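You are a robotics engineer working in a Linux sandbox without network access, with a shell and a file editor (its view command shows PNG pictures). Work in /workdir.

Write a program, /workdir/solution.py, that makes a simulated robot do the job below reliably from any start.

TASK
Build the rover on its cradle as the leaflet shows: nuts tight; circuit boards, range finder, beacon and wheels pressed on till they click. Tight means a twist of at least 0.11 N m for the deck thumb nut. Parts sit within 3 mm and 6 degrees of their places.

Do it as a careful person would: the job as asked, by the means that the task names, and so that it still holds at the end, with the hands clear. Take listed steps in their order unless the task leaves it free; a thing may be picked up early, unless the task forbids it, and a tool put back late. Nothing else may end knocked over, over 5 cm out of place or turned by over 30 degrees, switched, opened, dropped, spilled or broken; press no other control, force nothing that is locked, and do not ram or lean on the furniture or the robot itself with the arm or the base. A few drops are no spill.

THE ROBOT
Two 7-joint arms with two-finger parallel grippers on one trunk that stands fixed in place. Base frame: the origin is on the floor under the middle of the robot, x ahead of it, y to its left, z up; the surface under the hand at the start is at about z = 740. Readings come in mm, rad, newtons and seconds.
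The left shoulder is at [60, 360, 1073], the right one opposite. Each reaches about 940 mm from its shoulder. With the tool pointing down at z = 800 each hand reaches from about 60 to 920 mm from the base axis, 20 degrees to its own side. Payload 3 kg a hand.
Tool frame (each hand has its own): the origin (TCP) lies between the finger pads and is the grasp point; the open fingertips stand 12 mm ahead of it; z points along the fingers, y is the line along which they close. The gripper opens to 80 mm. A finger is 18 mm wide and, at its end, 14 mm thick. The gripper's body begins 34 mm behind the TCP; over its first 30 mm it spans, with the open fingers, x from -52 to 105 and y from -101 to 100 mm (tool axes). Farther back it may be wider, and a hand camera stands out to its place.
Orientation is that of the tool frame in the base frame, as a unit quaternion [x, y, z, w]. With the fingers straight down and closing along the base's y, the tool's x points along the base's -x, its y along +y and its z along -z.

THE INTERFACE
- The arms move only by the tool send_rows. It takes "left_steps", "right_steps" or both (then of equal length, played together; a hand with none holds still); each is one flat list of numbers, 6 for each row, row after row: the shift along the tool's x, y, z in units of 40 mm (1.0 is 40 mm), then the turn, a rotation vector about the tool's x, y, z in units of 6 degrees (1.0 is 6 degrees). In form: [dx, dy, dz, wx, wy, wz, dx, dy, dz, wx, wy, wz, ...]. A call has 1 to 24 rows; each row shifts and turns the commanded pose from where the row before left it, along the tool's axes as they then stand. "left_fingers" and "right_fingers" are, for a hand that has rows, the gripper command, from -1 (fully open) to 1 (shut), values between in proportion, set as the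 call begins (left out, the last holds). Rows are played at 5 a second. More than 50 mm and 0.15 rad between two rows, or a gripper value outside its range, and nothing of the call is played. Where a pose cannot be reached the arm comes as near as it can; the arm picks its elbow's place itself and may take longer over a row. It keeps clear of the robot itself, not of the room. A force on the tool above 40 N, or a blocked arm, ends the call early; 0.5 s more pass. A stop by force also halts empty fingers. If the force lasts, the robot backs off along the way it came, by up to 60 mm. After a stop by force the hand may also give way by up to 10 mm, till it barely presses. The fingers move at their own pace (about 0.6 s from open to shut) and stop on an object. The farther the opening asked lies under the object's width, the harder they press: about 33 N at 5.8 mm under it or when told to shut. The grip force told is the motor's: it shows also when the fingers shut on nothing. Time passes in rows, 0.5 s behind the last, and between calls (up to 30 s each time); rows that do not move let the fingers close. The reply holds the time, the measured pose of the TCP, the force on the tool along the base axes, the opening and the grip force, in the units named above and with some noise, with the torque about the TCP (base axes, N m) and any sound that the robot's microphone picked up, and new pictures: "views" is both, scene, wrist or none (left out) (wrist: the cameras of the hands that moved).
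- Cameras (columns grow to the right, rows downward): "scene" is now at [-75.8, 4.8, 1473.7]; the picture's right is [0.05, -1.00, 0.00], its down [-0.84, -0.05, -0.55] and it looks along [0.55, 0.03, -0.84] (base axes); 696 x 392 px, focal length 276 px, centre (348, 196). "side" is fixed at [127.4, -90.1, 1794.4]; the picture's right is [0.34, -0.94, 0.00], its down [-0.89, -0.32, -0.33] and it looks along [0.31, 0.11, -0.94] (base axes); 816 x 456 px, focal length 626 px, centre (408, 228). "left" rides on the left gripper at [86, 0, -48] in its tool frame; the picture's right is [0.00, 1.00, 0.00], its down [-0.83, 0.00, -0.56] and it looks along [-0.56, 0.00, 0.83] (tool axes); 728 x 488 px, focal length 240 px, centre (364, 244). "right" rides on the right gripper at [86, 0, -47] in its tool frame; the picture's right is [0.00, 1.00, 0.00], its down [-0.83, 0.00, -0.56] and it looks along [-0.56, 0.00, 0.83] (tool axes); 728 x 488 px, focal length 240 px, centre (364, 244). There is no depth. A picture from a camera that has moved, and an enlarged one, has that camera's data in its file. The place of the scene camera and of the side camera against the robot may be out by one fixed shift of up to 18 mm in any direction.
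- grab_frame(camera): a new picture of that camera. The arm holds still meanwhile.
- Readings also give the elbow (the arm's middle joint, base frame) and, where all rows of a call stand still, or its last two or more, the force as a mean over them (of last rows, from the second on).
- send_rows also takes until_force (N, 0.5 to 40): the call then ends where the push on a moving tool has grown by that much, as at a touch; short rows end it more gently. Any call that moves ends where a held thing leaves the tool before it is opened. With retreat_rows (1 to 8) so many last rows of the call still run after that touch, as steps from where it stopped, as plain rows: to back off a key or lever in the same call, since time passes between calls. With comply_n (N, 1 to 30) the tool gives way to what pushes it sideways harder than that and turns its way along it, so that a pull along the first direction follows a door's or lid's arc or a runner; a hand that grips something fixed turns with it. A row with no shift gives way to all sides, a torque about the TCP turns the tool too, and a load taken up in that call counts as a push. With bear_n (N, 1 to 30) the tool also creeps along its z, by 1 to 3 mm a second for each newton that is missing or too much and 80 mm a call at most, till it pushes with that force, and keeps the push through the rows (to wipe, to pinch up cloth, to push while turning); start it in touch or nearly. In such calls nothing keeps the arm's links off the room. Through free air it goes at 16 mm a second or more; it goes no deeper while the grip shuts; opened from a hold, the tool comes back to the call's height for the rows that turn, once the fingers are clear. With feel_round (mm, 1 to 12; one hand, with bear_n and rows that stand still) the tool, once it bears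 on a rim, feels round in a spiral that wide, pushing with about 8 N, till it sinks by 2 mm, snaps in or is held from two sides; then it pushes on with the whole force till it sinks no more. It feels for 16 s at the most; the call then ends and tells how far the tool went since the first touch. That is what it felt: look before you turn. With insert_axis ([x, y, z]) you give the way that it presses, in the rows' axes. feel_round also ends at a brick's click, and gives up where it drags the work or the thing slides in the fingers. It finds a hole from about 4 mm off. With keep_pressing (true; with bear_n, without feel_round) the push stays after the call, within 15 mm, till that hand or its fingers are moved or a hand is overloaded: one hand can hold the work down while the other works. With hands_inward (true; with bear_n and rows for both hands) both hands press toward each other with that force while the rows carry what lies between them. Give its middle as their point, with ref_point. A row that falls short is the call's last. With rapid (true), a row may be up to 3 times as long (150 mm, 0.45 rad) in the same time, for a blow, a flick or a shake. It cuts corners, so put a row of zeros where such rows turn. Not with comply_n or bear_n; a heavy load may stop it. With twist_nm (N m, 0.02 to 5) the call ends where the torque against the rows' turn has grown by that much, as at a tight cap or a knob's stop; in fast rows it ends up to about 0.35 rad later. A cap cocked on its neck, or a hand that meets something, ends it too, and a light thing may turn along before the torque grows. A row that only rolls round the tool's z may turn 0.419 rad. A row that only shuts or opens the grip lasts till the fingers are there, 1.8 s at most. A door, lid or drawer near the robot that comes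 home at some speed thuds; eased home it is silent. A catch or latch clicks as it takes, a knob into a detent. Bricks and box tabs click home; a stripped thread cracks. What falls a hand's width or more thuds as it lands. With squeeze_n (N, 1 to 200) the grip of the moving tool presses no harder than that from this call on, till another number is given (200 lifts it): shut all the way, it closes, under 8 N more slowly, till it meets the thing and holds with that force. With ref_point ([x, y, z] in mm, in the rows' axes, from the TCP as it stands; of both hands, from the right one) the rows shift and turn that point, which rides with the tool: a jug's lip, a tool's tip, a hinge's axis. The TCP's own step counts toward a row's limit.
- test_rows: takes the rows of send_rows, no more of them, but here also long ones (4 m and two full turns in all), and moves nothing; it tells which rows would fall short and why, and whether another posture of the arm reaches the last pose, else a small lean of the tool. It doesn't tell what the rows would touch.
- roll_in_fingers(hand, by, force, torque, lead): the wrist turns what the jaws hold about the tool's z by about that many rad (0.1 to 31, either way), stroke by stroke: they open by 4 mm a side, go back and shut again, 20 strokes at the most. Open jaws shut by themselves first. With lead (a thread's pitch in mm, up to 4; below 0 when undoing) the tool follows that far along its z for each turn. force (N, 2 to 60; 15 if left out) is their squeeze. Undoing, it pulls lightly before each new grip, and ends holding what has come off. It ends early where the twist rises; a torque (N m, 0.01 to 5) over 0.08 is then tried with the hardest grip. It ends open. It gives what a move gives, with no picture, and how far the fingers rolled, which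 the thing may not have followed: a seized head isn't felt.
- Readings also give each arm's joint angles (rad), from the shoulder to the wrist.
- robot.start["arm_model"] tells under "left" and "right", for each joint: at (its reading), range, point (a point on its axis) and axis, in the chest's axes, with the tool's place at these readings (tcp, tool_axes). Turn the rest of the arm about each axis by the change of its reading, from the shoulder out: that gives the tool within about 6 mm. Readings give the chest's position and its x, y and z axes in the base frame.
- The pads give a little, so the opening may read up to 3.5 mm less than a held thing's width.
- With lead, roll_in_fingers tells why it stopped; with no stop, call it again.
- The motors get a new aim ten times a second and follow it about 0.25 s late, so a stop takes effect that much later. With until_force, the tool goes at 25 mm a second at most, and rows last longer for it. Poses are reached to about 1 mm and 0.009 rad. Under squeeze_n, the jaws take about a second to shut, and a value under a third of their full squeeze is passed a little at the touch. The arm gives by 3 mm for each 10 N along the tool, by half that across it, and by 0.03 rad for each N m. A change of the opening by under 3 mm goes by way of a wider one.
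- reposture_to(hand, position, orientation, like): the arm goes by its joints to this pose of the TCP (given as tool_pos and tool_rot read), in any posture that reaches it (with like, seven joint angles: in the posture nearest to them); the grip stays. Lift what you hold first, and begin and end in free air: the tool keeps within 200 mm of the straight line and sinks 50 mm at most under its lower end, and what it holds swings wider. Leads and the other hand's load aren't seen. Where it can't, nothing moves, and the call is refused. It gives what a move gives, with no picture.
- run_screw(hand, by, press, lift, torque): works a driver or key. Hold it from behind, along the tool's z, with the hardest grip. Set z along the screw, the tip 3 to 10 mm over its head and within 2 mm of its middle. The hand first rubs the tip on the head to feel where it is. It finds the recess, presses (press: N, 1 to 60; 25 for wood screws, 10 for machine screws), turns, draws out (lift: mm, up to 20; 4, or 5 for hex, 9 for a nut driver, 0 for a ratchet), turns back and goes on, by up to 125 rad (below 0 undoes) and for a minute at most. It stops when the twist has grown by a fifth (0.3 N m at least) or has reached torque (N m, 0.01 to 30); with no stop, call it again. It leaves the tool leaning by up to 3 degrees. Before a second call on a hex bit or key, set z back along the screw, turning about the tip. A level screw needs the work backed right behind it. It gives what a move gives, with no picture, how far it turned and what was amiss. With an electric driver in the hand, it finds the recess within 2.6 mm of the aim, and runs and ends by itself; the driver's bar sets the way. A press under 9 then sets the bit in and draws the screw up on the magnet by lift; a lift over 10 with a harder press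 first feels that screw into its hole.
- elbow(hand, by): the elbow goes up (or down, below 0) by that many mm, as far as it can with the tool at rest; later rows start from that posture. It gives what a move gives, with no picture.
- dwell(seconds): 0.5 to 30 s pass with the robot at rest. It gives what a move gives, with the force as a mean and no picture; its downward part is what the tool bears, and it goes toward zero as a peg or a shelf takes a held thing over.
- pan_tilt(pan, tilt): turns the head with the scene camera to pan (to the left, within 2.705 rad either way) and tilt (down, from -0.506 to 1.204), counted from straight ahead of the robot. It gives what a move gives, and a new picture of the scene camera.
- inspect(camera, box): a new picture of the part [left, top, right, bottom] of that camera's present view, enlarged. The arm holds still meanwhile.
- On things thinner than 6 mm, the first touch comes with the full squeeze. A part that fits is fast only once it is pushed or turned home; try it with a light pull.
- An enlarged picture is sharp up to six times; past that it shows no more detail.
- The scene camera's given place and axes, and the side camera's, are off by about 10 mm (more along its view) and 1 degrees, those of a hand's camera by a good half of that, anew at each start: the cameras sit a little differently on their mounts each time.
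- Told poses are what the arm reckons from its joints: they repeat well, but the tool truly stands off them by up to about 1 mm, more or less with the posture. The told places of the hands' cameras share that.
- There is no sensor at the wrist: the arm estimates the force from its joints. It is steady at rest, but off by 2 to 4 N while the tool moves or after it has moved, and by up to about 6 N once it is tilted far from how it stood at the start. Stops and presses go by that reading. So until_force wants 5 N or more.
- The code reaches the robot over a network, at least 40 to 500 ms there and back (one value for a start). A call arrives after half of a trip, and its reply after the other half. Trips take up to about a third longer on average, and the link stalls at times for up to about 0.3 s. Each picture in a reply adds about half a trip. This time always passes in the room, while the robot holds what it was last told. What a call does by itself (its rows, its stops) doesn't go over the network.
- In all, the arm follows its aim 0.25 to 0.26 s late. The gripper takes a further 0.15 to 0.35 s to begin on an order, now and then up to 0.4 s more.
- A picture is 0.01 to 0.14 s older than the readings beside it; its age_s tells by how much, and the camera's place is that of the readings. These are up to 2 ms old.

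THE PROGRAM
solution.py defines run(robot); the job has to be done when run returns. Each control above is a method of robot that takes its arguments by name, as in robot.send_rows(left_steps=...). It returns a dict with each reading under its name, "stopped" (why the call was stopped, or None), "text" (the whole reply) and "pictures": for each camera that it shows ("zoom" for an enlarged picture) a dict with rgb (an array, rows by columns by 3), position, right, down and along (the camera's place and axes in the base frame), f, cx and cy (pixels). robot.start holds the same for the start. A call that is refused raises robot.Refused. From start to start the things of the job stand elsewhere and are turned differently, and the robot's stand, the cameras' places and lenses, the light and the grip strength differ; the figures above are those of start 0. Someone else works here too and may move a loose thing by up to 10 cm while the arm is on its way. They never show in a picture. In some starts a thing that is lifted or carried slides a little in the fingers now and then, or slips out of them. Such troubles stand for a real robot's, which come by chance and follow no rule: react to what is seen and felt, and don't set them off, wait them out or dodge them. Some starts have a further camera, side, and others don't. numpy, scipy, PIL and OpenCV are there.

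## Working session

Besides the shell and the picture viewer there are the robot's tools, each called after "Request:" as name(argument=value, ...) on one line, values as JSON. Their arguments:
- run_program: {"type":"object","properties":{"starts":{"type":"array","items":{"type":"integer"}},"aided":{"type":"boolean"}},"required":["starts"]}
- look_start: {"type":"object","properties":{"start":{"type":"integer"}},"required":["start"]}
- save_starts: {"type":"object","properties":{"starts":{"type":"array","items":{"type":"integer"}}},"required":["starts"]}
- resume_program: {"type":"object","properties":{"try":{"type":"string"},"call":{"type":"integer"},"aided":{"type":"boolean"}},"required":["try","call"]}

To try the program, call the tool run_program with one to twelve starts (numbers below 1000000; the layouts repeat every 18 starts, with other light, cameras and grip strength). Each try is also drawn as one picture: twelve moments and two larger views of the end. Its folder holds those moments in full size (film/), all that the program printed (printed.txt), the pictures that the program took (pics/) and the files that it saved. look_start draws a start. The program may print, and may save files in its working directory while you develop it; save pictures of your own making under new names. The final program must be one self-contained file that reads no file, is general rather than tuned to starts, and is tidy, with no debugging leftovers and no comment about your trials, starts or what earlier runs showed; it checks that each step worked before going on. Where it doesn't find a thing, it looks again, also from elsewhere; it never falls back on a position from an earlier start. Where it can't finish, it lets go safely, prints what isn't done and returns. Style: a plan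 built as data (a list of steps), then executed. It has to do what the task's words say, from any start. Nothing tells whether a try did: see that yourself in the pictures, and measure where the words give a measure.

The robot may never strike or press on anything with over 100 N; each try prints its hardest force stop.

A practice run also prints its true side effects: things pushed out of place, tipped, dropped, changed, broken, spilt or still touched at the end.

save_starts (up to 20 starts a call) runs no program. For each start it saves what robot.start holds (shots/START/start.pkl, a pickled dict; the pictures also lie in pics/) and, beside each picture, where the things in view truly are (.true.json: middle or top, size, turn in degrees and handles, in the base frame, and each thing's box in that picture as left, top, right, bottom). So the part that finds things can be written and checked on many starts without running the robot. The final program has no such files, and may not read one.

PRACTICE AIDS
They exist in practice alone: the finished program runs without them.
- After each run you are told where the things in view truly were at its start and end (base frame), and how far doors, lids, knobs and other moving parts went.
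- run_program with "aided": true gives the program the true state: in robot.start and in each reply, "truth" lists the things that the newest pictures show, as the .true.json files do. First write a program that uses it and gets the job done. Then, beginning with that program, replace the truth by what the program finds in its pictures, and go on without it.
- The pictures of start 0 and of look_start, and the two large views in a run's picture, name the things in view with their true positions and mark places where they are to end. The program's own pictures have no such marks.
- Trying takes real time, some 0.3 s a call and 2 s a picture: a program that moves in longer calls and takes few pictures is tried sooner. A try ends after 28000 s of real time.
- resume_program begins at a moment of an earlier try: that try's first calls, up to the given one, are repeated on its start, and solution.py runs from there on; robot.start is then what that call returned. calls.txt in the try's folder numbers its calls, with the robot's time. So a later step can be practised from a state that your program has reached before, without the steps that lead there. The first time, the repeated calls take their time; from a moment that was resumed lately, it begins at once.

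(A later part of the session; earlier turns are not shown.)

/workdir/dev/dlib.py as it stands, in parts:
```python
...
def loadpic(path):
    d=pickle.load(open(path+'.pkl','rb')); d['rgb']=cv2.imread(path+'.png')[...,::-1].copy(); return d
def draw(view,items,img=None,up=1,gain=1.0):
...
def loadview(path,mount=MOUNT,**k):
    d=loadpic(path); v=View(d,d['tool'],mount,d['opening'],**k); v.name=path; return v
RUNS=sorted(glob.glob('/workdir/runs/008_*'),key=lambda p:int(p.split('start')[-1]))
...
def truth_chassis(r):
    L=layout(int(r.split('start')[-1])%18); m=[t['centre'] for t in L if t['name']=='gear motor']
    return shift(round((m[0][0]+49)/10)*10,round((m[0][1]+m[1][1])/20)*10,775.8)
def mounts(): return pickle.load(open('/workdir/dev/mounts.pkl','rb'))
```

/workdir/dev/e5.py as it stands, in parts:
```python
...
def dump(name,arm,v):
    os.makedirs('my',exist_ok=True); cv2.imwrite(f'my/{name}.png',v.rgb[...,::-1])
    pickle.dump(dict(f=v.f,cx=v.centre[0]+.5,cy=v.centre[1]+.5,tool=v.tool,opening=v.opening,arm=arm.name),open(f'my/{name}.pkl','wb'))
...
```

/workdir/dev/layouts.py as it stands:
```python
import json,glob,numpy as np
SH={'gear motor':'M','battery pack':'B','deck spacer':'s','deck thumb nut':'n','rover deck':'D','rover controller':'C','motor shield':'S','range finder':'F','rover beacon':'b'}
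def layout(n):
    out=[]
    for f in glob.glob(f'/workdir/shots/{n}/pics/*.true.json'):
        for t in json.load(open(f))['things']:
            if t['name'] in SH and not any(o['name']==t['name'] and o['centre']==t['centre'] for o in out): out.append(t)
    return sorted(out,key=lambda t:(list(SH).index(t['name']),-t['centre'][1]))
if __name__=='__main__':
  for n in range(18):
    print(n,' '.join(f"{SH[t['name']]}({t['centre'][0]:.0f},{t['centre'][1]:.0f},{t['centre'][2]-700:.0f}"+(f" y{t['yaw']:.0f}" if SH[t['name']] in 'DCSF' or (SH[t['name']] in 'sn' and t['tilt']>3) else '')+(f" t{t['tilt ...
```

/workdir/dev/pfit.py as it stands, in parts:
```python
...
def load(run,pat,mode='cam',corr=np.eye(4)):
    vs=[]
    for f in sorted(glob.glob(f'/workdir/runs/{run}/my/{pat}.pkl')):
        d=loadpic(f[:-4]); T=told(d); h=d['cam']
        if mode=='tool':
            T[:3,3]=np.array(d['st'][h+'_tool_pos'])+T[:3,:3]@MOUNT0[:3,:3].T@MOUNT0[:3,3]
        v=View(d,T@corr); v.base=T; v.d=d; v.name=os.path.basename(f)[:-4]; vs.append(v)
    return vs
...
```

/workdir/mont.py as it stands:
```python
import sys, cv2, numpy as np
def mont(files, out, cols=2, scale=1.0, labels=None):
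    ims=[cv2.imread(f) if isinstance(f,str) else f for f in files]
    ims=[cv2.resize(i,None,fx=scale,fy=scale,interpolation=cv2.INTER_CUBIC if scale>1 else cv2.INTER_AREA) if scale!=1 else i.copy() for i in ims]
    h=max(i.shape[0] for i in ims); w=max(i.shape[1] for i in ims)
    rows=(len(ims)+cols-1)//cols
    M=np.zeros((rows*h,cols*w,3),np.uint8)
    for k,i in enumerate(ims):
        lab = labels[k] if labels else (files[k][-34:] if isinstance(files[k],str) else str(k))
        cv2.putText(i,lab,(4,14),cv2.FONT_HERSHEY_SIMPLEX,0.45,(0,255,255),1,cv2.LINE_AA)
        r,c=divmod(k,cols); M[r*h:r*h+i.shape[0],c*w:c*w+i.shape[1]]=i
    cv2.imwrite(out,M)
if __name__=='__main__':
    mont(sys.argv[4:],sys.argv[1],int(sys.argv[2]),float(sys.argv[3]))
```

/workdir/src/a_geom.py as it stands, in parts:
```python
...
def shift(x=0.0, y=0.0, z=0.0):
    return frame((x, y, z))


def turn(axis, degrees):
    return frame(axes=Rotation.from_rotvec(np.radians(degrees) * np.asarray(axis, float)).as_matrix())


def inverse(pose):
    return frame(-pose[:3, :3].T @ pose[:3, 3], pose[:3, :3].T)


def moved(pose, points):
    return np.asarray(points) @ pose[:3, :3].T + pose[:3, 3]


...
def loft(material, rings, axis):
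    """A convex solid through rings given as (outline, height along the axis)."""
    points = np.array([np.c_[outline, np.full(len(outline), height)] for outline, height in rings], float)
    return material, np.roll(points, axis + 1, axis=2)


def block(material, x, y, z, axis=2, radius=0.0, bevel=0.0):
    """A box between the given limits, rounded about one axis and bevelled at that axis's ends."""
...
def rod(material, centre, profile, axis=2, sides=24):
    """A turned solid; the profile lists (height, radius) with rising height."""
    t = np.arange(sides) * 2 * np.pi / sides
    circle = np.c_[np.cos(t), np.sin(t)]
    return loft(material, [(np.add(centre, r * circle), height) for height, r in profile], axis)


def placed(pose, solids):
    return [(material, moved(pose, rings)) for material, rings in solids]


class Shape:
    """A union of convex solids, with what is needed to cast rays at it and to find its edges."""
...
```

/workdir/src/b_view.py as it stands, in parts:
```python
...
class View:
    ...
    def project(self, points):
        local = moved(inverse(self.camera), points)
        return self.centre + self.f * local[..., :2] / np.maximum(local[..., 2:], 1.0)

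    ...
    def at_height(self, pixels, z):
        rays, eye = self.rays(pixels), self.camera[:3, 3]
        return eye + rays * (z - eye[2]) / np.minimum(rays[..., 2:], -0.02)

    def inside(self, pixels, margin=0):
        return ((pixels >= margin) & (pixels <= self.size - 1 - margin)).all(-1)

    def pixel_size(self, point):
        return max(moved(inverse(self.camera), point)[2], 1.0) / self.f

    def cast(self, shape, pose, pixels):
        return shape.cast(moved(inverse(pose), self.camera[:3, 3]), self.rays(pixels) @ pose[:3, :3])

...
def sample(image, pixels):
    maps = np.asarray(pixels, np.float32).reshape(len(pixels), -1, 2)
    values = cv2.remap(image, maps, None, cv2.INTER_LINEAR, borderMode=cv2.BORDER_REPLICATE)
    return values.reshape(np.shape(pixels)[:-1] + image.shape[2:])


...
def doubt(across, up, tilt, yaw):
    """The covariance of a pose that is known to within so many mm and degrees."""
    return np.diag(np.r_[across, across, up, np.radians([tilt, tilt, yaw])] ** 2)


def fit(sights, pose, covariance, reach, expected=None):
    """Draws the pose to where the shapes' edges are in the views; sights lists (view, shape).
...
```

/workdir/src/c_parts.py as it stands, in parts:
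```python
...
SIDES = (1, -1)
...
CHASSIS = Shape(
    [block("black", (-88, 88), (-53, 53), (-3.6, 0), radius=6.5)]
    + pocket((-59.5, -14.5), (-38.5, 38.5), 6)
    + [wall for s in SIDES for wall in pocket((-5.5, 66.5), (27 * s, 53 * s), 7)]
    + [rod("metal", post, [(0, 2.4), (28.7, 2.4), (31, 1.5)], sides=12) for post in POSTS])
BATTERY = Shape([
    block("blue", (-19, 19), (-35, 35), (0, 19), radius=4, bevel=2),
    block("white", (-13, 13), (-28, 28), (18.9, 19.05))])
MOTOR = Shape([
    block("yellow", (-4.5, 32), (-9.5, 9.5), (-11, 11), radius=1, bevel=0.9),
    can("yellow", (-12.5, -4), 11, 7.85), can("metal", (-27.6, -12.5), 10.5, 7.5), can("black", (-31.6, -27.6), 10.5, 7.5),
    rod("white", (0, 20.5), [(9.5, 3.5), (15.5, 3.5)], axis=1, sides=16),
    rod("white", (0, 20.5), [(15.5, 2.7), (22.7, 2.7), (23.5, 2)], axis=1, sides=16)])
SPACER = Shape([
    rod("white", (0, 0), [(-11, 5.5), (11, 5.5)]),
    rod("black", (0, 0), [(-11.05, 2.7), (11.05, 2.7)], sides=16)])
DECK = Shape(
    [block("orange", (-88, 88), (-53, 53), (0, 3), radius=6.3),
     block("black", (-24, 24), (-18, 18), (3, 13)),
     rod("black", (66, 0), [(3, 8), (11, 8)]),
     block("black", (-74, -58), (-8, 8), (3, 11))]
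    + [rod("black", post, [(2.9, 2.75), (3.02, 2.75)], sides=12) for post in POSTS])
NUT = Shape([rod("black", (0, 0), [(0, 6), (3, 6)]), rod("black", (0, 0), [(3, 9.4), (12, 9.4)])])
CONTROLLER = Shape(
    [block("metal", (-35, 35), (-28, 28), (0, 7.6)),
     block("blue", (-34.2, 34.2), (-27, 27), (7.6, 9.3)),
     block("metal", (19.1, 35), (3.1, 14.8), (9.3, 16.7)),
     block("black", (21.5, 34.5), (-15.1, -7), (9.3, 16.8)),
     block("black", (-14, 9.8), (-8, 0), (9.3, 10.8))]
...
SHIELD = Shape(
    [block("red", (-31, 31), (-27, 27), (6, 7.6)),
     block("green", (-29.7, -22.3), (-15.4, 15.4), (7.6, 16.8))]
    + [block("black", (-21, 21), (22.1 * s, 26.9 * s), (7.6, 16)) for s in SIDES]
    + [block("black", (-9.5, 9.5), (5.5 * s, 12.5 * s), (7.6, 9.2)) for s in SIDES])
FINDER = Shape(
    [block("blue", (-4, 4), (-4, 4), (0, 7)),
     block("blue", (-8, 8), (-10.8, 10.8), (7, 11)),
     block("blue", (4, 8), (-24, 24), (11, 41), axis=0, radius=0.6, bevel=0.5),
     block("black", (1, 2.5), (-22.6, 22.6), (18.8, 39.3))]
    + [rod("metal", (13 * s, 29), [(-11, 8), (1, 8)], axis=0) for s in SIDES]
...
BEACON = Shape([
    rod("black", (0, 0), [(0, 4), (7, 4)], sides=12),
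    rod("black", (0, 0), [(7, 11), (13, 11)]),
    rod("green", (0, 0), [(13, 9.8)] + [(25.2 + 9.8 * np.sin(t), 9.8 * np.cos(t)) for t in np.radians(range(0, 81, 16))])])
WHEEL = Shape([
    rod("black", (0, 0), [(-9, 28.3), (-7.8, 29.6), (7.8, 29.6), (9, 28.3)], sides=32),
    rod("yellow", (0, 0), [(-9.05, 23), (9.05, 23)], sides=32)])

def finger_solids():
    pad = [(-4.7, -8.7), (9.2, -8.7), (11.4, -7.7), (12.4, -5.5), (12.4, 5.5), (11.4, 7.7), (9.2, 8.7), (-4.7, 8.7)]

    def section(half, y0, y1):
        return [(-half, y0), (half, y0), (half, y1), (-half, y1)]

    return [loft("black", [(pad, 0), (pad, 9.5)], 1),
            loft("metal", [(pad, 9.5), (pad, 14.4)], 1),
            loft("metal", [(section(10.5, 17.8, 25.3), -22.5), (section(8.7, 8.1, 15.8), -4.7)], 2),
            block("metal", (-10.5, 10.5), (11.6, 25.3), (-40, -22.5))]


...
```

View /workdir/v/a.png

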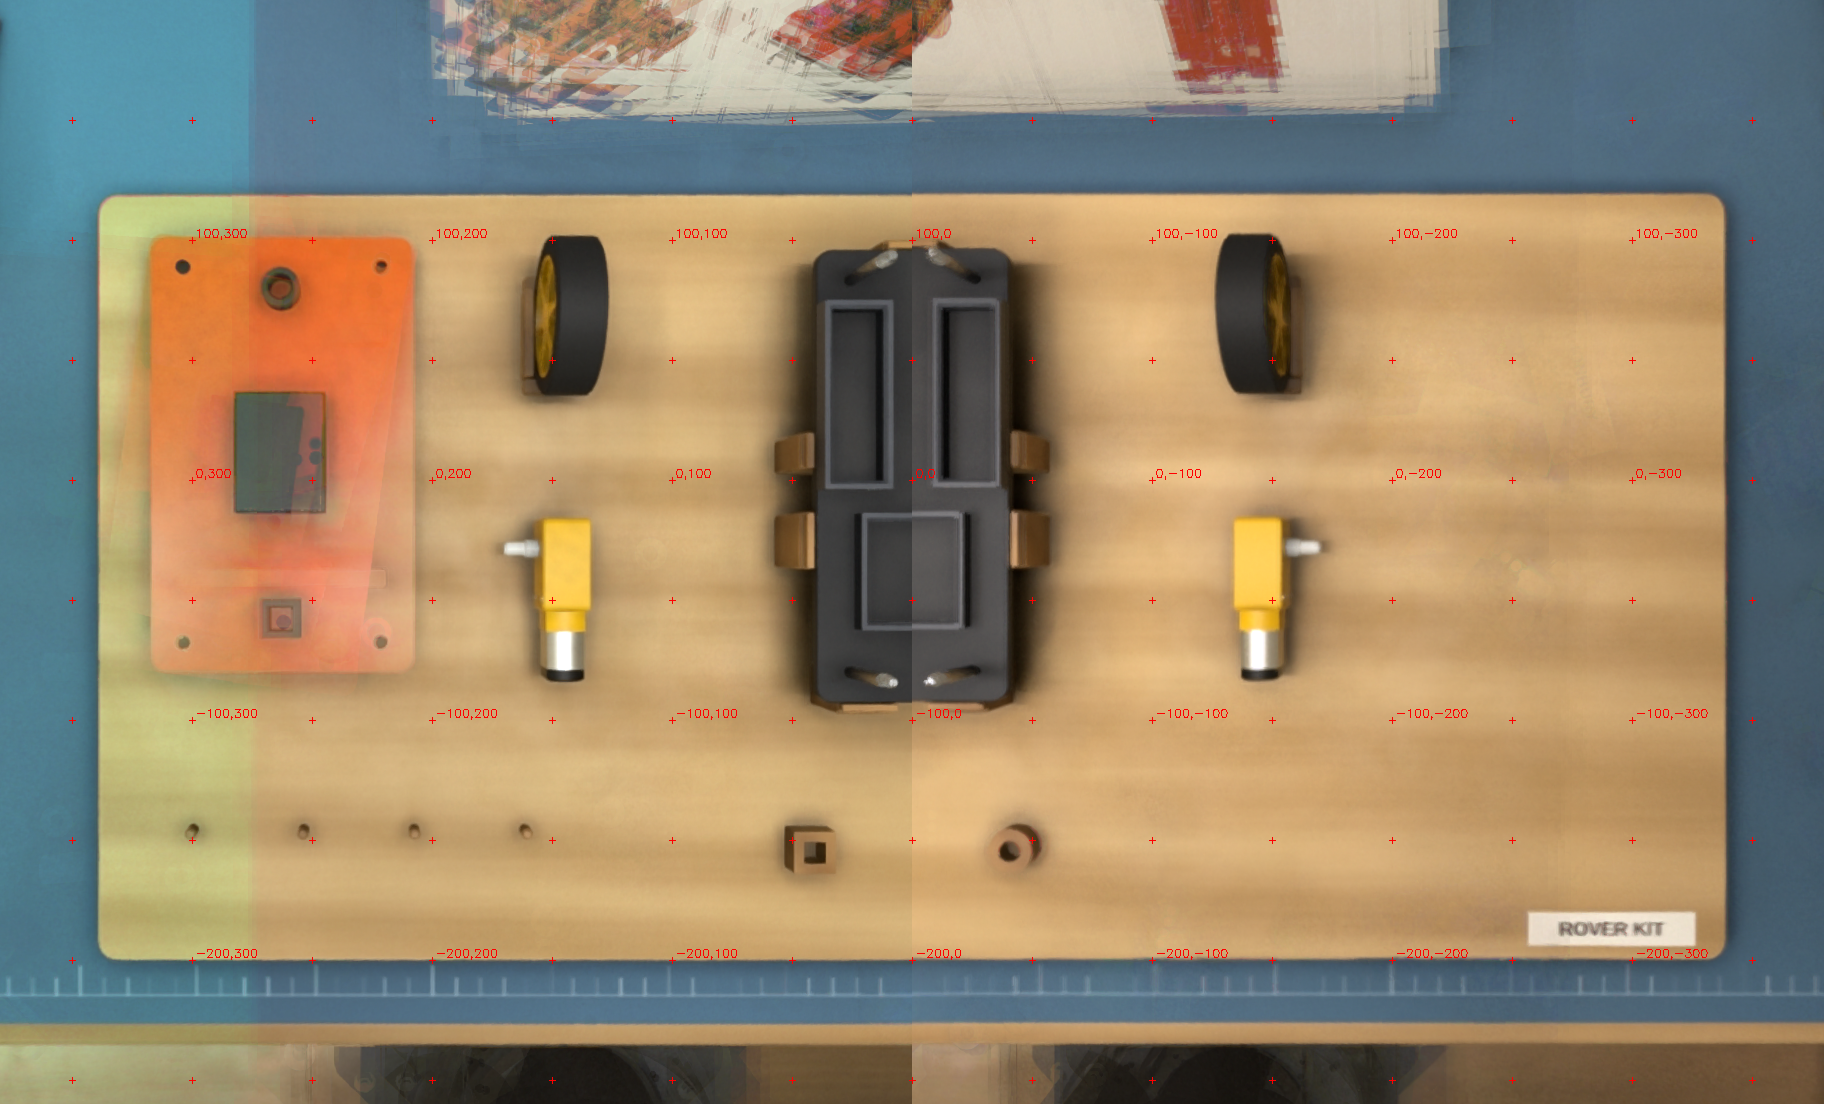

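```bash
cd /workdir; python3 - <<'E'
s=open('src/c_parts.py').read()
s=s.replace('''

def finger_solids():''','''
BOARD_TOP, MAT_TOP = -28.0, -36.0
TABLE = Shape([
    block("wood", (-200, 120), (-340, 340), (MAT_TOP, BOARD_TOP), radius=8),
    block("white", (-194, -180), (-326, -256), (BOARD_TOP, BOARD_TOP + 0.1)),
    block("mat", (-225, 320), (-690, 640), (MAT_TOP - 2, MAT_TOP))])
FIXTURES = Shape(placed(shift(z=BOARD_TOP), (
    [block("wood", (-159, -141), (36, 54), (0, 8)), rod("wood", (-150, -45), [(0, 9), (8, 9)], sides=12)]
    + [rod("wood", (-145, y), [(0, 2), (8, 2)], sides=8) for y in (162, 208, 254, 300)]
    + [block("wood", (x - 3, x + 3), (217, 307), (0, 10)) for x in (-40, 60)]
    + [block("wood", x, (53 * s, 59 * s), (0, 28)) for x in ((-35, -14), (4, 19)) for s in SIDES]
    + [block("wood", (-92, 92), (-42, 42), (0, 24.4))]
    + [block("wood", (42, 78), (150 * s + 9.5 * t, 150 * s + 13.5 * t), (0, 9.4)) for s in SIDES for t in SIDES]
    + [block("wood", (60 + 18 * t, 60 + 24 * t), (137 * s, 163 * s), (0, 5)) for s in SIDES for t in SIDES])))
LEAFLET = Shape([loft("white", [([(x0, -255), (x1, -255), (x1, 190), (x0, 190)], z)
                                for x0, x1, z in ((160, 400, MAT_TOP), (305, 330, 235))], 2)])


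def finger_solids():''')
open('src/c_parts.py','w').write(s)
E
cat > dev/t.py <<'E'
exec(open('/workdir/dev/dlib.py').read())
M=mounts(); ims=[]
for r,n in (('3','tile_left0'),('3','tile_left3'),('13','tile_left2'),('22','tile_left3')):
    r='/workdir/runs/008_start'+r; a=n.split('_')[1].rstrip('0123'); v=loadview(f'{r}/my/{n}',M[r,a]); C=truth_chassis(r)
    ims.append(draw(v,[(FIXTURES,C),(TABLE,C),(LEAFLET,C)],gain=1.2))
mont(ims,'v/a.png',2,1.3)
E
python3 dev/t.py;  python3 mont.py v/b.png 6 0.42 runs/008_start{10,13,0,16}/my/close_[snFbD]*.png
```

```text
(no output)
```

View /workdir/v/a.png

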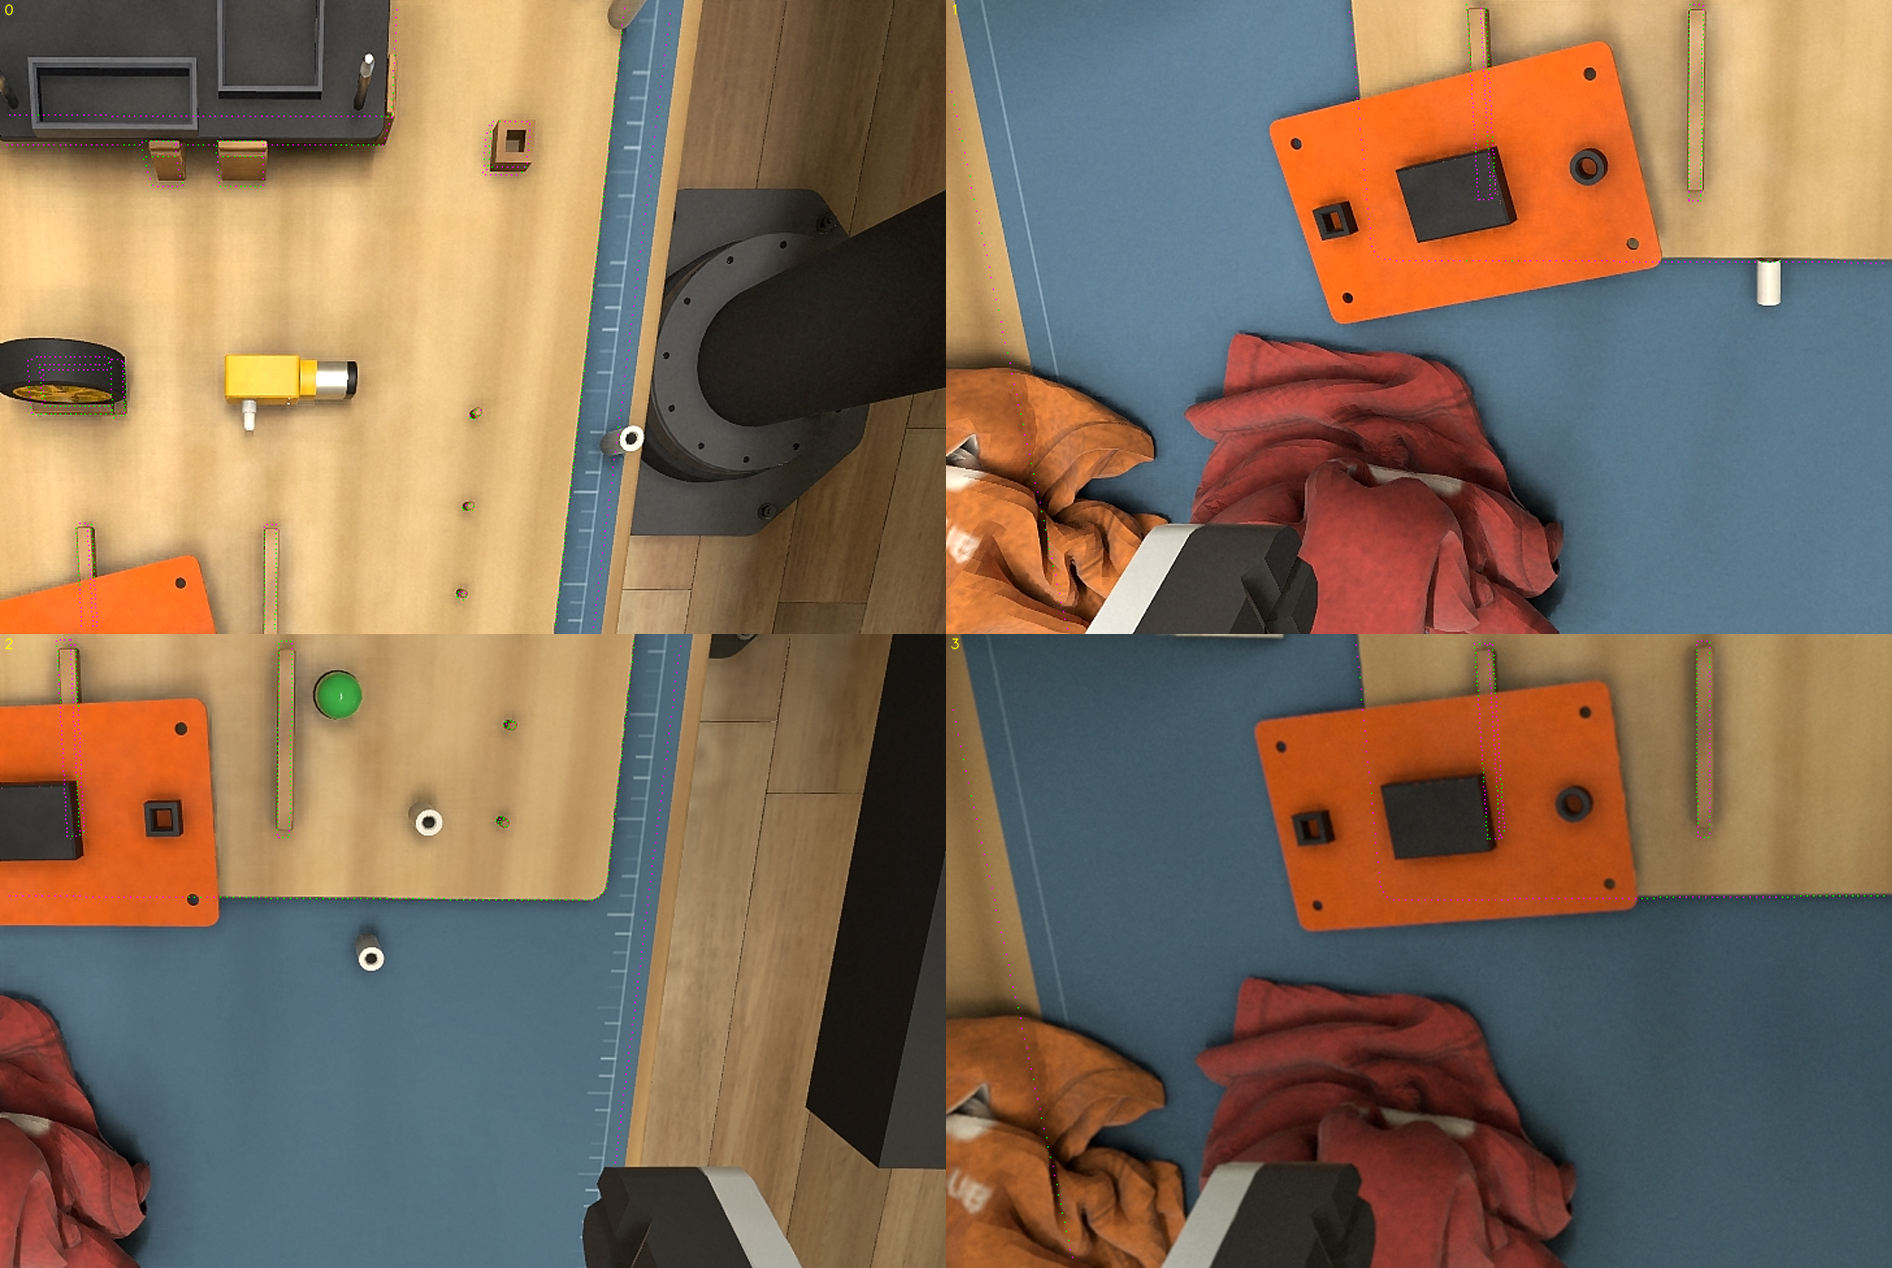

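View /workdir/v/b.png

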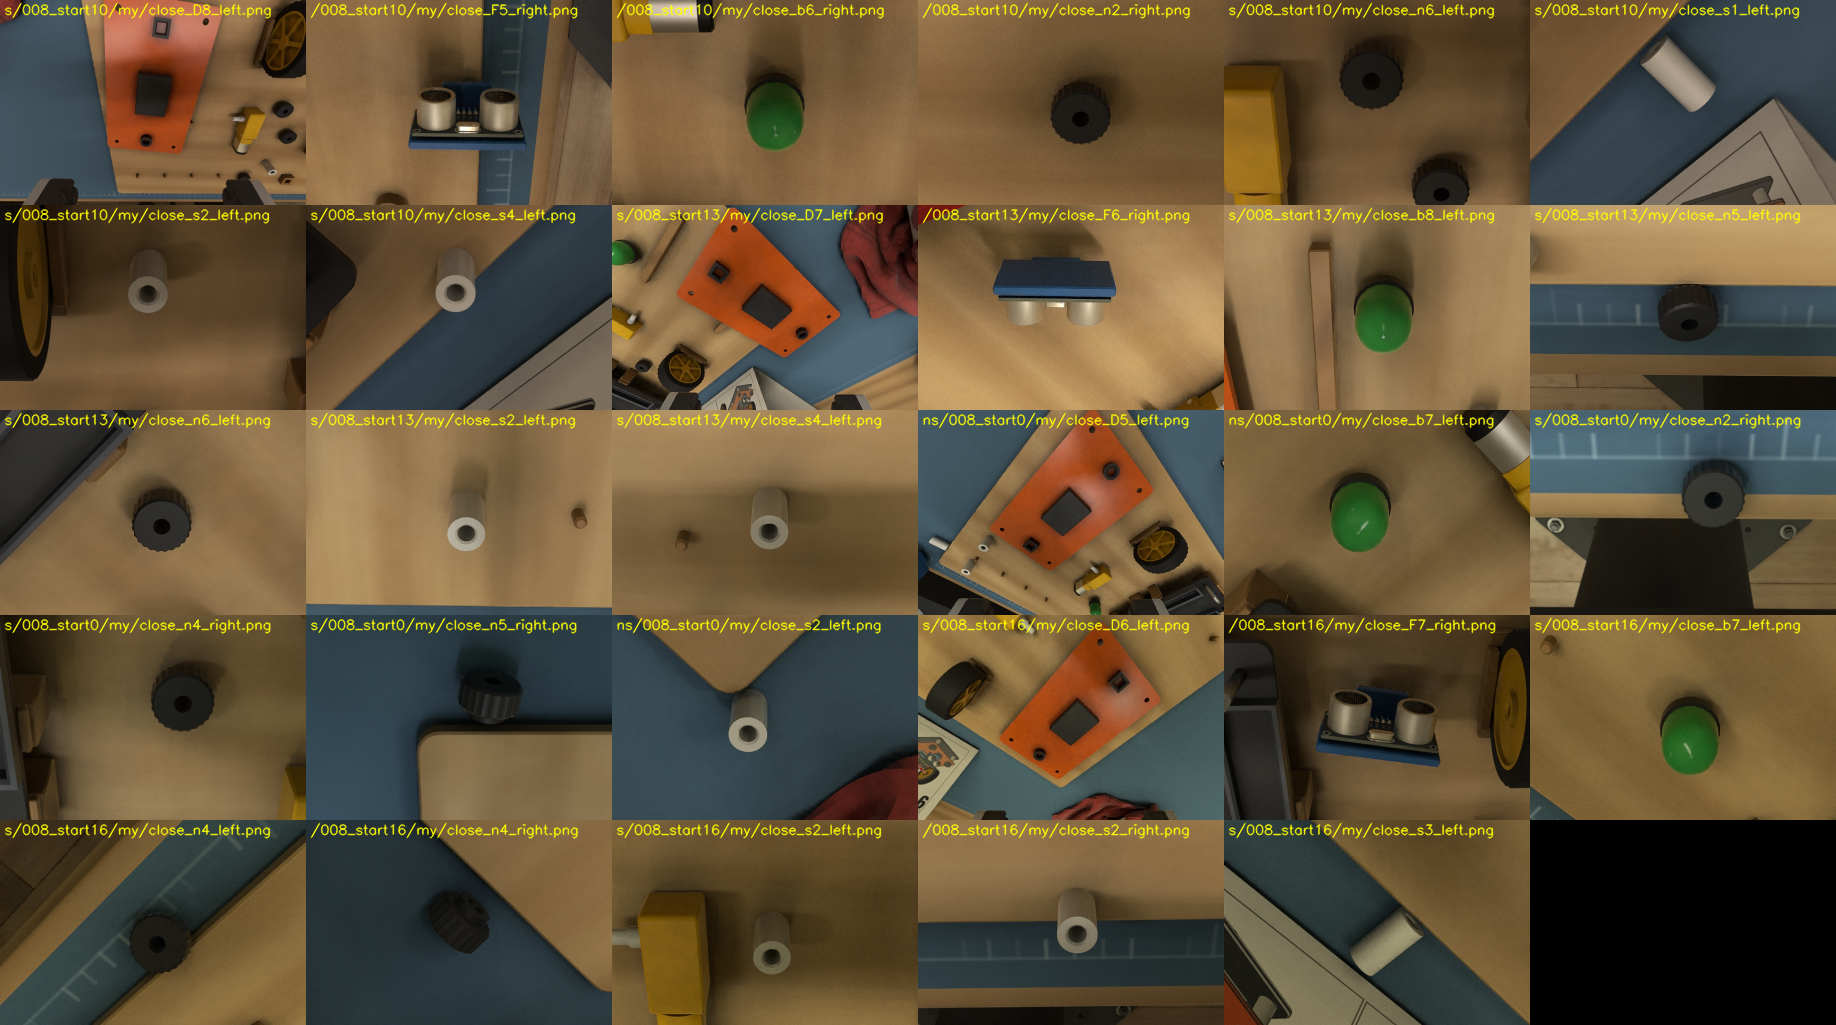

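```bash
cd /workdir; python3 - <<'E'
s=open('src/c_parts.py').read()
s=s.replace('''[block("wood", (-159, -141), (36, 54), (0, 8)), rod("wood", (-150, -45), [(0, 9), (8, 9)], sides=12)]''','''[block("wood", (-161, -143), (35, 54), (0, 12)), rod("wood", (-152, -45), [(0, 9), (12, 9)], sides=12)]''').replace("(217, 307)","(219, 305)").replace("(53 * s, 59 * s), (0, 28)","(53 * s, 57 * s), (0, 28)")
open('src/c_parts.py','w').write(s)
E
cat > dev/label.py <<'E'
exec(open('/workdir/dev/dlib.py').read())
SHAPES=dict(M=MOTOR,B=BATTERY,s=SPACER,n=NUT,D=DECK,C=CONTROLLER,S=SHIELD,F=FINDER,b=BEACON)
M=mounts(); out={}
for r in RUNS:
    vs=[loadview(f[:-4],M[r,loadpic(f[:-4])['arm']]) for f in sorted(glob.glob(r+'/my/[tc][il]*.pkl'))]
    out[r]=[]; line=''
    for t in layout(int(r.split('start')[-1])%18):
        k=SH[t['name']]; S=SHAPES[k]; c=np.array(t['centre'])
        mine=sorted([v for v in vs if v.inside(v.project(c),40)],key=lambda v:v.pixel_size(c))[:2]
        if not mine: print('unseen',r,k); continue
        rests=[np.eye(4)]; yaws=(0,90,180,270)
        if k=='M': rests=[np.eye(4),turn(X,180)]
        if k in 'snb': yaws=(0,)
        if k in 'snF' and t['tilt']>8: rests=[turn(a,s*t['tilt']) for a in(X,Y) for s in(1,-1)]; yaws=(0,90,180,270) if k=='F' or t['tilt']<45 else (0,)
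        res=[]
        for ri,R in enumerate(rests):
            for y in yaws:
                mid=S.middle if k!='S' else np.array([0,0,8.4])
                T=shift(*c)@turn(Z,t['yaw']+y)@R@shift(*-mid)
                if k in 'snF' and t['tilt']>8: T=shift(*c)@turn(Z,t['yaw'])@R@turn(Z,y)@shift(*-mid)
                p,C,s=fit([(v,S) for v in mine],T,doubt(2,1,.5+t['tilt']%90/(1 if k in'BCSD' else 6),3),2+min(4,t['tilt']%90/2))
                res.append((s,ri,y,p,np.linalg.norm(moved(p,mid)-c)))
        res.sort(key=lambda x:-x[0]); s,ri,y,p,d=res[0]; out[r].append((k,p,t))
        line+=f" {k}{ri or ''}:{y}/{s:.2f}"+(f"({res[1][0]:.2f})" if len(res)>1 and res[1][0]>s-.05 else '')+(f"!{d:.1f}" if d>1.6 else '')
    print(r[-7:],line,flush=True)
pickle.dump(out,open('dev/labels.pkl','wb'))
E
time python3 dev/label.py
```

```text
_start0  M:270/0.62 M1:270/0.59!1.6 B:90/0.69(0.69) s1:0/0.70(0.68) s:0/0.47!3.0 s:0/0.68 s:0/0.71 n:0/0.53 n:0/0.74 n:0/0.56 n:0/0.56!1.8 D:90/0.75(0.70)!1.8 C:90/0.65 S:90/0.67 F:90/0.70 b:0/0.69
_start2  M:270/0.25!1.9 M1:270/0.28 B:270/0.67(0.67) s:0/0.65 s:0/0.46!2.7 s:0/0.41 s:0/0.51 n:0/0.70 n:0/0.56 n:0/0.72 n:0/0.53 D:90/0.74(0.69)!2.1 C:90/0.62 S:90/0.69 F1:90/0.63 b:0/0.63!2.0
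_start3  M:270/0.59!1.7 M1:270/0.38 B:270/0.52(0.52)!1.9 s1:0/0.67(0.66)!3.2 s:0/0.44!2.8 s:0/0.73 s:0/0.40!2.1 n:0/0.60 n:0/0.58 n:0/0.74 n:0/0.59!3.1 D:90/0.73(0.69)!2.2 C:90/0.63 S:90/0.62!2.5 F:90/0.59!3.1 b:0/0.66
_start7  M:270/0.24(0.19) M1:270/0.30 B:90/0.70(0.70) s:0/0.64!1.9 s:0/0.48!3.9 s1:0/0.49(0.46)!2.9 s:0/0.49!2.4 n:0/0.51!1.8 n:0/0.74 n:0/0.57!1.6 n:0/0.70 D:90/0.73(0.69) C:90/0.63 S:90/0.70 F:90/0.63 b:0/0.70
start10  M:270/0.31!2.2 M1:270/0.38 B:90/0.64(0.64) s:0/0.50(0.49) s:0/0.40 s:0/0.68!2.1 s:0/0.48!4.8 n:0/0.72!3.7 n:0/0.54 n:0/0.61 n:0/0.57 D:90/0.73(0.68)!1.9 C:90/0.63 S:90/0.69!1.7 F:90/0.65 b:0/0.64!1.8
start12  M:270/0.28 M1:270/0.31 B:90/0.66(0.66) s:0/0.69 s:0/0.47!5.3 s:0/0.69 s:0/0.44!1.9 n:0/0.73 n:0/0.54!1.9 n:0/0.69 n:0/0.57 D:90/0.70(0.68)!1.8 C:90/0.59 S:90/0.63 F:90/0.60 b:0/0.67
start13  M:270/0.21!2.0 M1:270/0.28(0.24)!1.6 B:270/0.60(0.60) s:0/0.73 s:0/0.45 s:0/0.71 s:0/0.42 n2:180/0.60(0.60)!2.0 n:0/0.58 n:0/0.75 n:0/0.72 D:90/0.73(0.68)!2.9 C:90/0.65!1.6 S:90/0.62!2.5 F:90/0.67!1.7 b:0/0.68
start15  M:270/0.66 M1:270/0.62 B:90/0.70(0.70) s:0/0.74 s:0/0.39!1.6 s:0/0.72 s:0/0.49 n:0/0.58 n:0/0.75 n:0/0.61 n:0/0.73 D:90/0.73!2.1 C:90/0.70 S:90/0.70(0.66) F:90/0.52!1.8 b:0/0.70
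start16  M:270/0.62 M1:270/0.61 B:270/0.72(0.72) s:0/0.67 s:0/0.38 s1:0/0.60(0.60) s:0/0.38 n2:270/0.58(0.58) n:0/0.75 n:0/0.73 n2:0/0.34(0.34) D:90/0.69(0.65) C:90/0.66 S:90/0.73 F:90/0.67 b:0/0.67
start19  M:270/0.63 M1:270/0.59 B:270/0.66(0.66) s:0/0.72 s:0/0.45!2.0 s:0/0.70 s:0/0.42 n:0/0.73 n:0/0.61 n:0/0.73 n:0/0.59!3.4 D:90/0.72(0.68)!2.2 C:90/0.65!1.9 S:90/0.64 F:90/0.60!3.1 b:0/0.68
start22  M:270/0.37 M1:270/0.57!1.8 B:270/0.65(0.65) s:0/0.65 s:0/0.43!4.4 s:0/0.44 s:0/0.55!1.6 n:0/0.73 n:0/0.58 n:0/0.69 n:0/0.53!2.1 D:90/0.59(0.56)!2.8 C:90/0.67!2.0 S:90/0.62!2.0 F:90/0.51!1.8 b:0/0.67
start26  M:270/0.36 M1:270/0.41 B:270/0.72(0.71) s:0/0.72!1.6 s:0/0.24!1.8 s:0/0.44 s1:0/0.56(0.53) n:0/0.60 n:0/0.56!1.7 n:0/0.73!1.8 n:0/0.55!2.7 D:90/0.68(0.64)!3.1 C:90/0.62 S:90/0.67 F:90/0.52!1.7 b:0/0.69
real	0m23.669s
user	0m22.894s
sys	0m0.419s
```

```bash
cd /workdir; sed -i "s/T=shift(\*c)@turn(Z,t\['yaw'\]+y)@R@shift(\*-mid)/T=shift(*c)@turn(Z,(t['yaw'] if k!='M' else 0)+y)@R@shift(*-mid)/" dev/label.py; python3 dev/label.py | cut -c1-60 | head -3
cat > dev/colours.py <<'E'
exec(open('/workdir/dev/dlib.py').read())
SHAPES=dict(M=MOTOR,B=BATTERY,s=SPACER,n=NUT,D=DECK,C=CONTROLLER,S=SHIELD,F=FINDER,b=BEACON)
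M=mounts(); L=pickle.load(open('dev/labels.pkl','rb')); rs=np.random.RandomState(0); D=[]
def castall(v,scene,px):
    best=np.full(len(px),np.inf); mat=np.full(len(px),-1); who=np.full(len(px),-1)
    for i,(S,T) in enumerate(scene):
        d,f=v.cast(S,T,px); h=d<best; best[h]=d[h]; mat[h]=S.materials[f[h]]; who[h]=i
    return mat,who
for r in RUNS:
    C=truth_chassis(r)
    for f in sorted(glob.glob(r+'/my/[tc][ilh]*.pkl')):
        v=loadview(f[:-4],M[r,loadpic(f[:-4])['arm']])
        names=['T','X','L','ch','W','W']+[k for k,p,t in L[r]]
        scene=[(TABLE,C),(FIXTURES,C),(LEAFLET,C),(CHASSIS,C)]+[(WHEEL,C@shift(60,150*s,2)@turn(X,90)) for s in SIDES]+[(SHAPES[k],p) for k,p,t in L[r]]
        pts=[rs.rand(600,2)*(v.size-1)]
        for i in range(3,len(scene)):
            S,T=scene[i]
            if v.inside(v.project(moved(T,S.middle))):
                if i>3:
                    p,_,s=fit([(v,S)],T,doubt(1.5,.5,1,1),2); scene[i]=(S,p); T=p
                q=v.project(moved(T,S.corners)); pts.append(q.min(0)+rs.rand(400,2)*(q.max(0)-q.min(0)))
        scene+=v.hiders; names+=['palm','fin','fin']
        n0=600; px=np.vstack(pts); mat,who=castall(v,scene,px); ok=v.inside(px,2)&(mat>=0)
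        for o in((2,0),(-2,0),(0,2),(0,-2)): ok&=castall(v,scene,px+o)[0]==mat
        W=moved(inverse(C),v.at_height(px,740)); ok&=~((who==0)&(np.abs(W[:,1])>375)&(W[:,0]>10))
        rgb=sample(cv2.GaussianBlur(v.rgb.astype(np.float32),(0,0),.9),px)
        D.append(dict(name=f,rgb=rgb[ok],mat=mat[ok],who=np.array(names)[who[ok]],grid=(np.arange(len(px))<n0)[ok]))
pickle.dump(D,open('dev/samples.pkl','wb')); print(len(D))
E
time python3 dev/colours.py
cat > dev/t.py <<'E'
exec(open('/workdir/dev/dlib.py').read())
D=pickle.load(open('dev/samples.pkl','rb'))
A=np.array([[1/3,1/3,1/3],[1,-1,0],[0,-1,1]]).T
for off in (20,8):
  d=[];w=[]
  for v in D:
    t=np.log(v['rgb']+off)@A; a=v['grid']&(v['mat']==0)&(v['who']=='T'); b=v['grid']&(v['mat']==1)
    if a.sum()>40 and b.sum()>40: d.append(np.median(t[b],0)-np.median(t[a],0))
    if a.sum()>40: w.append(np.median(t[a],0))
  print(off,len(d),np.mean(d,0),np.std(d,0),'wood',np.mean(w,0),np.std(w,0),np.min(w,0),np.max(w,0))
E
python3 dev/t.py
```

```text
_start0  M:0/0.62 M1:0/0.59!1.6 B:90/0.69(0.69) s1:0/0.70(0.
_start2  M:0/0.65 M1:0/0.61 B:270/0.67(0.67) s:0/0.65 s:0/0.
_start3  M:0/0.59!1.7 M1:0/0.57 B:270/0.52(0.52)!1.9 s1:0/0.
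264
20 165 [-0.37 -0.4   0.44] [0.12 0.01 0.02] wood [ 4.85  0.2  -0.36] [0.18 0.02 0.03] [ 4.33  0.14 -0.46] [ 5.24  0.25 -0.31]
8 165 [-0.42 -0.45  0.49] [0.14 0.01 0.02] wood [ 4.75  0.21 -0.41] [0.2  0.03 0.04] [ 4.15  0.15 -0.54] [ 5.18  0.28 -0.34]
real	0m19.466s
user	0m19.216s
sys	0m0.216s
```

```bash
cd /workdir; cat > dev/t.py <<'E'
exec(open('/workdir/dev/dlib.py').read())
D=pickle.load(open('dev/samples.pkl','rb'))
A=np.array([[1/3,1/3,1/3],[1,-1,0],[0,-1,1]]).T
W=np.array([4.85,.2,-.36]); Mt=W+[-.37,-.4,.44]; T=[];K=[];WH=[]
for v in D:
    t=np.log(v['rgb']+20)@A; a=v['grid']&(v['mat']==0)&(v['who']=='T'); b=v['grid']&(v['mat']==1)
    o=np.median(np.vstack([t[a]-W,t[b]-Mt]),0); T.append(t-o); K.append(v['mat']); WH.append(v['who'])
T=np.vstack(T);K=np.concatenate(K);WH=np.concatenate(WH)
pickle.dump((T,K,WH),open('dev/norm.pkl','wb'))
ims=[]
groups=[('wood',(K==0)&(WH=='T')),('fixture',(K==0)&(WH=='X')),('mat',K==1),('black',(K==2)&(WH!='fin')&(WH!='s')),('white s',(K==3)&(WH=='s')),('white B',(K==3)&(WH=='B')),('yellow M',(K==4)&(WH=='M')),('yellow W',(K==4)&(WH=='W')),('orange',K==5),('red',K==6),('green',K==7),('blue B',(K==8)&(WH=='B')),('blue C',(K==8)&(WH=='C')),('blue F',(K==8)&(WH=='F')),('metal',(K==9)&(WH!='fin'))]
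for n,m in groups:
    t=T[m]; row=[]
    for x,y in(((t[:,1]+1)/2.4,1-(t[:,2]+1.4)/2.4),((t[:,1]-t[:,2]+1.6)/3.6,1-(t[:,0]-3)/2.8)):
        h=np.histogram2d(y,x,180,[[0,1],[0,1]])[0]; h=np.log1p(h/h.max()*300); im=cv2.applyColorMap((h/h.max()*255).astype(np.uint8),cv2.COLORMAP_HOT)
        row.append(im)
    for im,pts in((row[0],[((p[1]+1)/2.4,1-(p[2]+1.4)/2.4) for p in(W,Mt,(0,0,0))]),(row[1],[((p[1]-p[2]+1.6)/3.6,1-(p[0]-3)/2.8) for p in(W,Mt)])):
        for p in pts: cv2.drawMarker(im,(int(p[0]*180),int(p[1]*180)),(255,200,0),0,5)
    im=np.hstack(row); cv2.putText(im,f'{n} {m.sum()}',(30,170),0,.5,(0,255,0)); im[:,-1]=255; im[-1]=255; ims.append(im)
mont(ims,'v/a.png',4,1.2)
E
python3 dev/t.py
```

```text
(no output)
```

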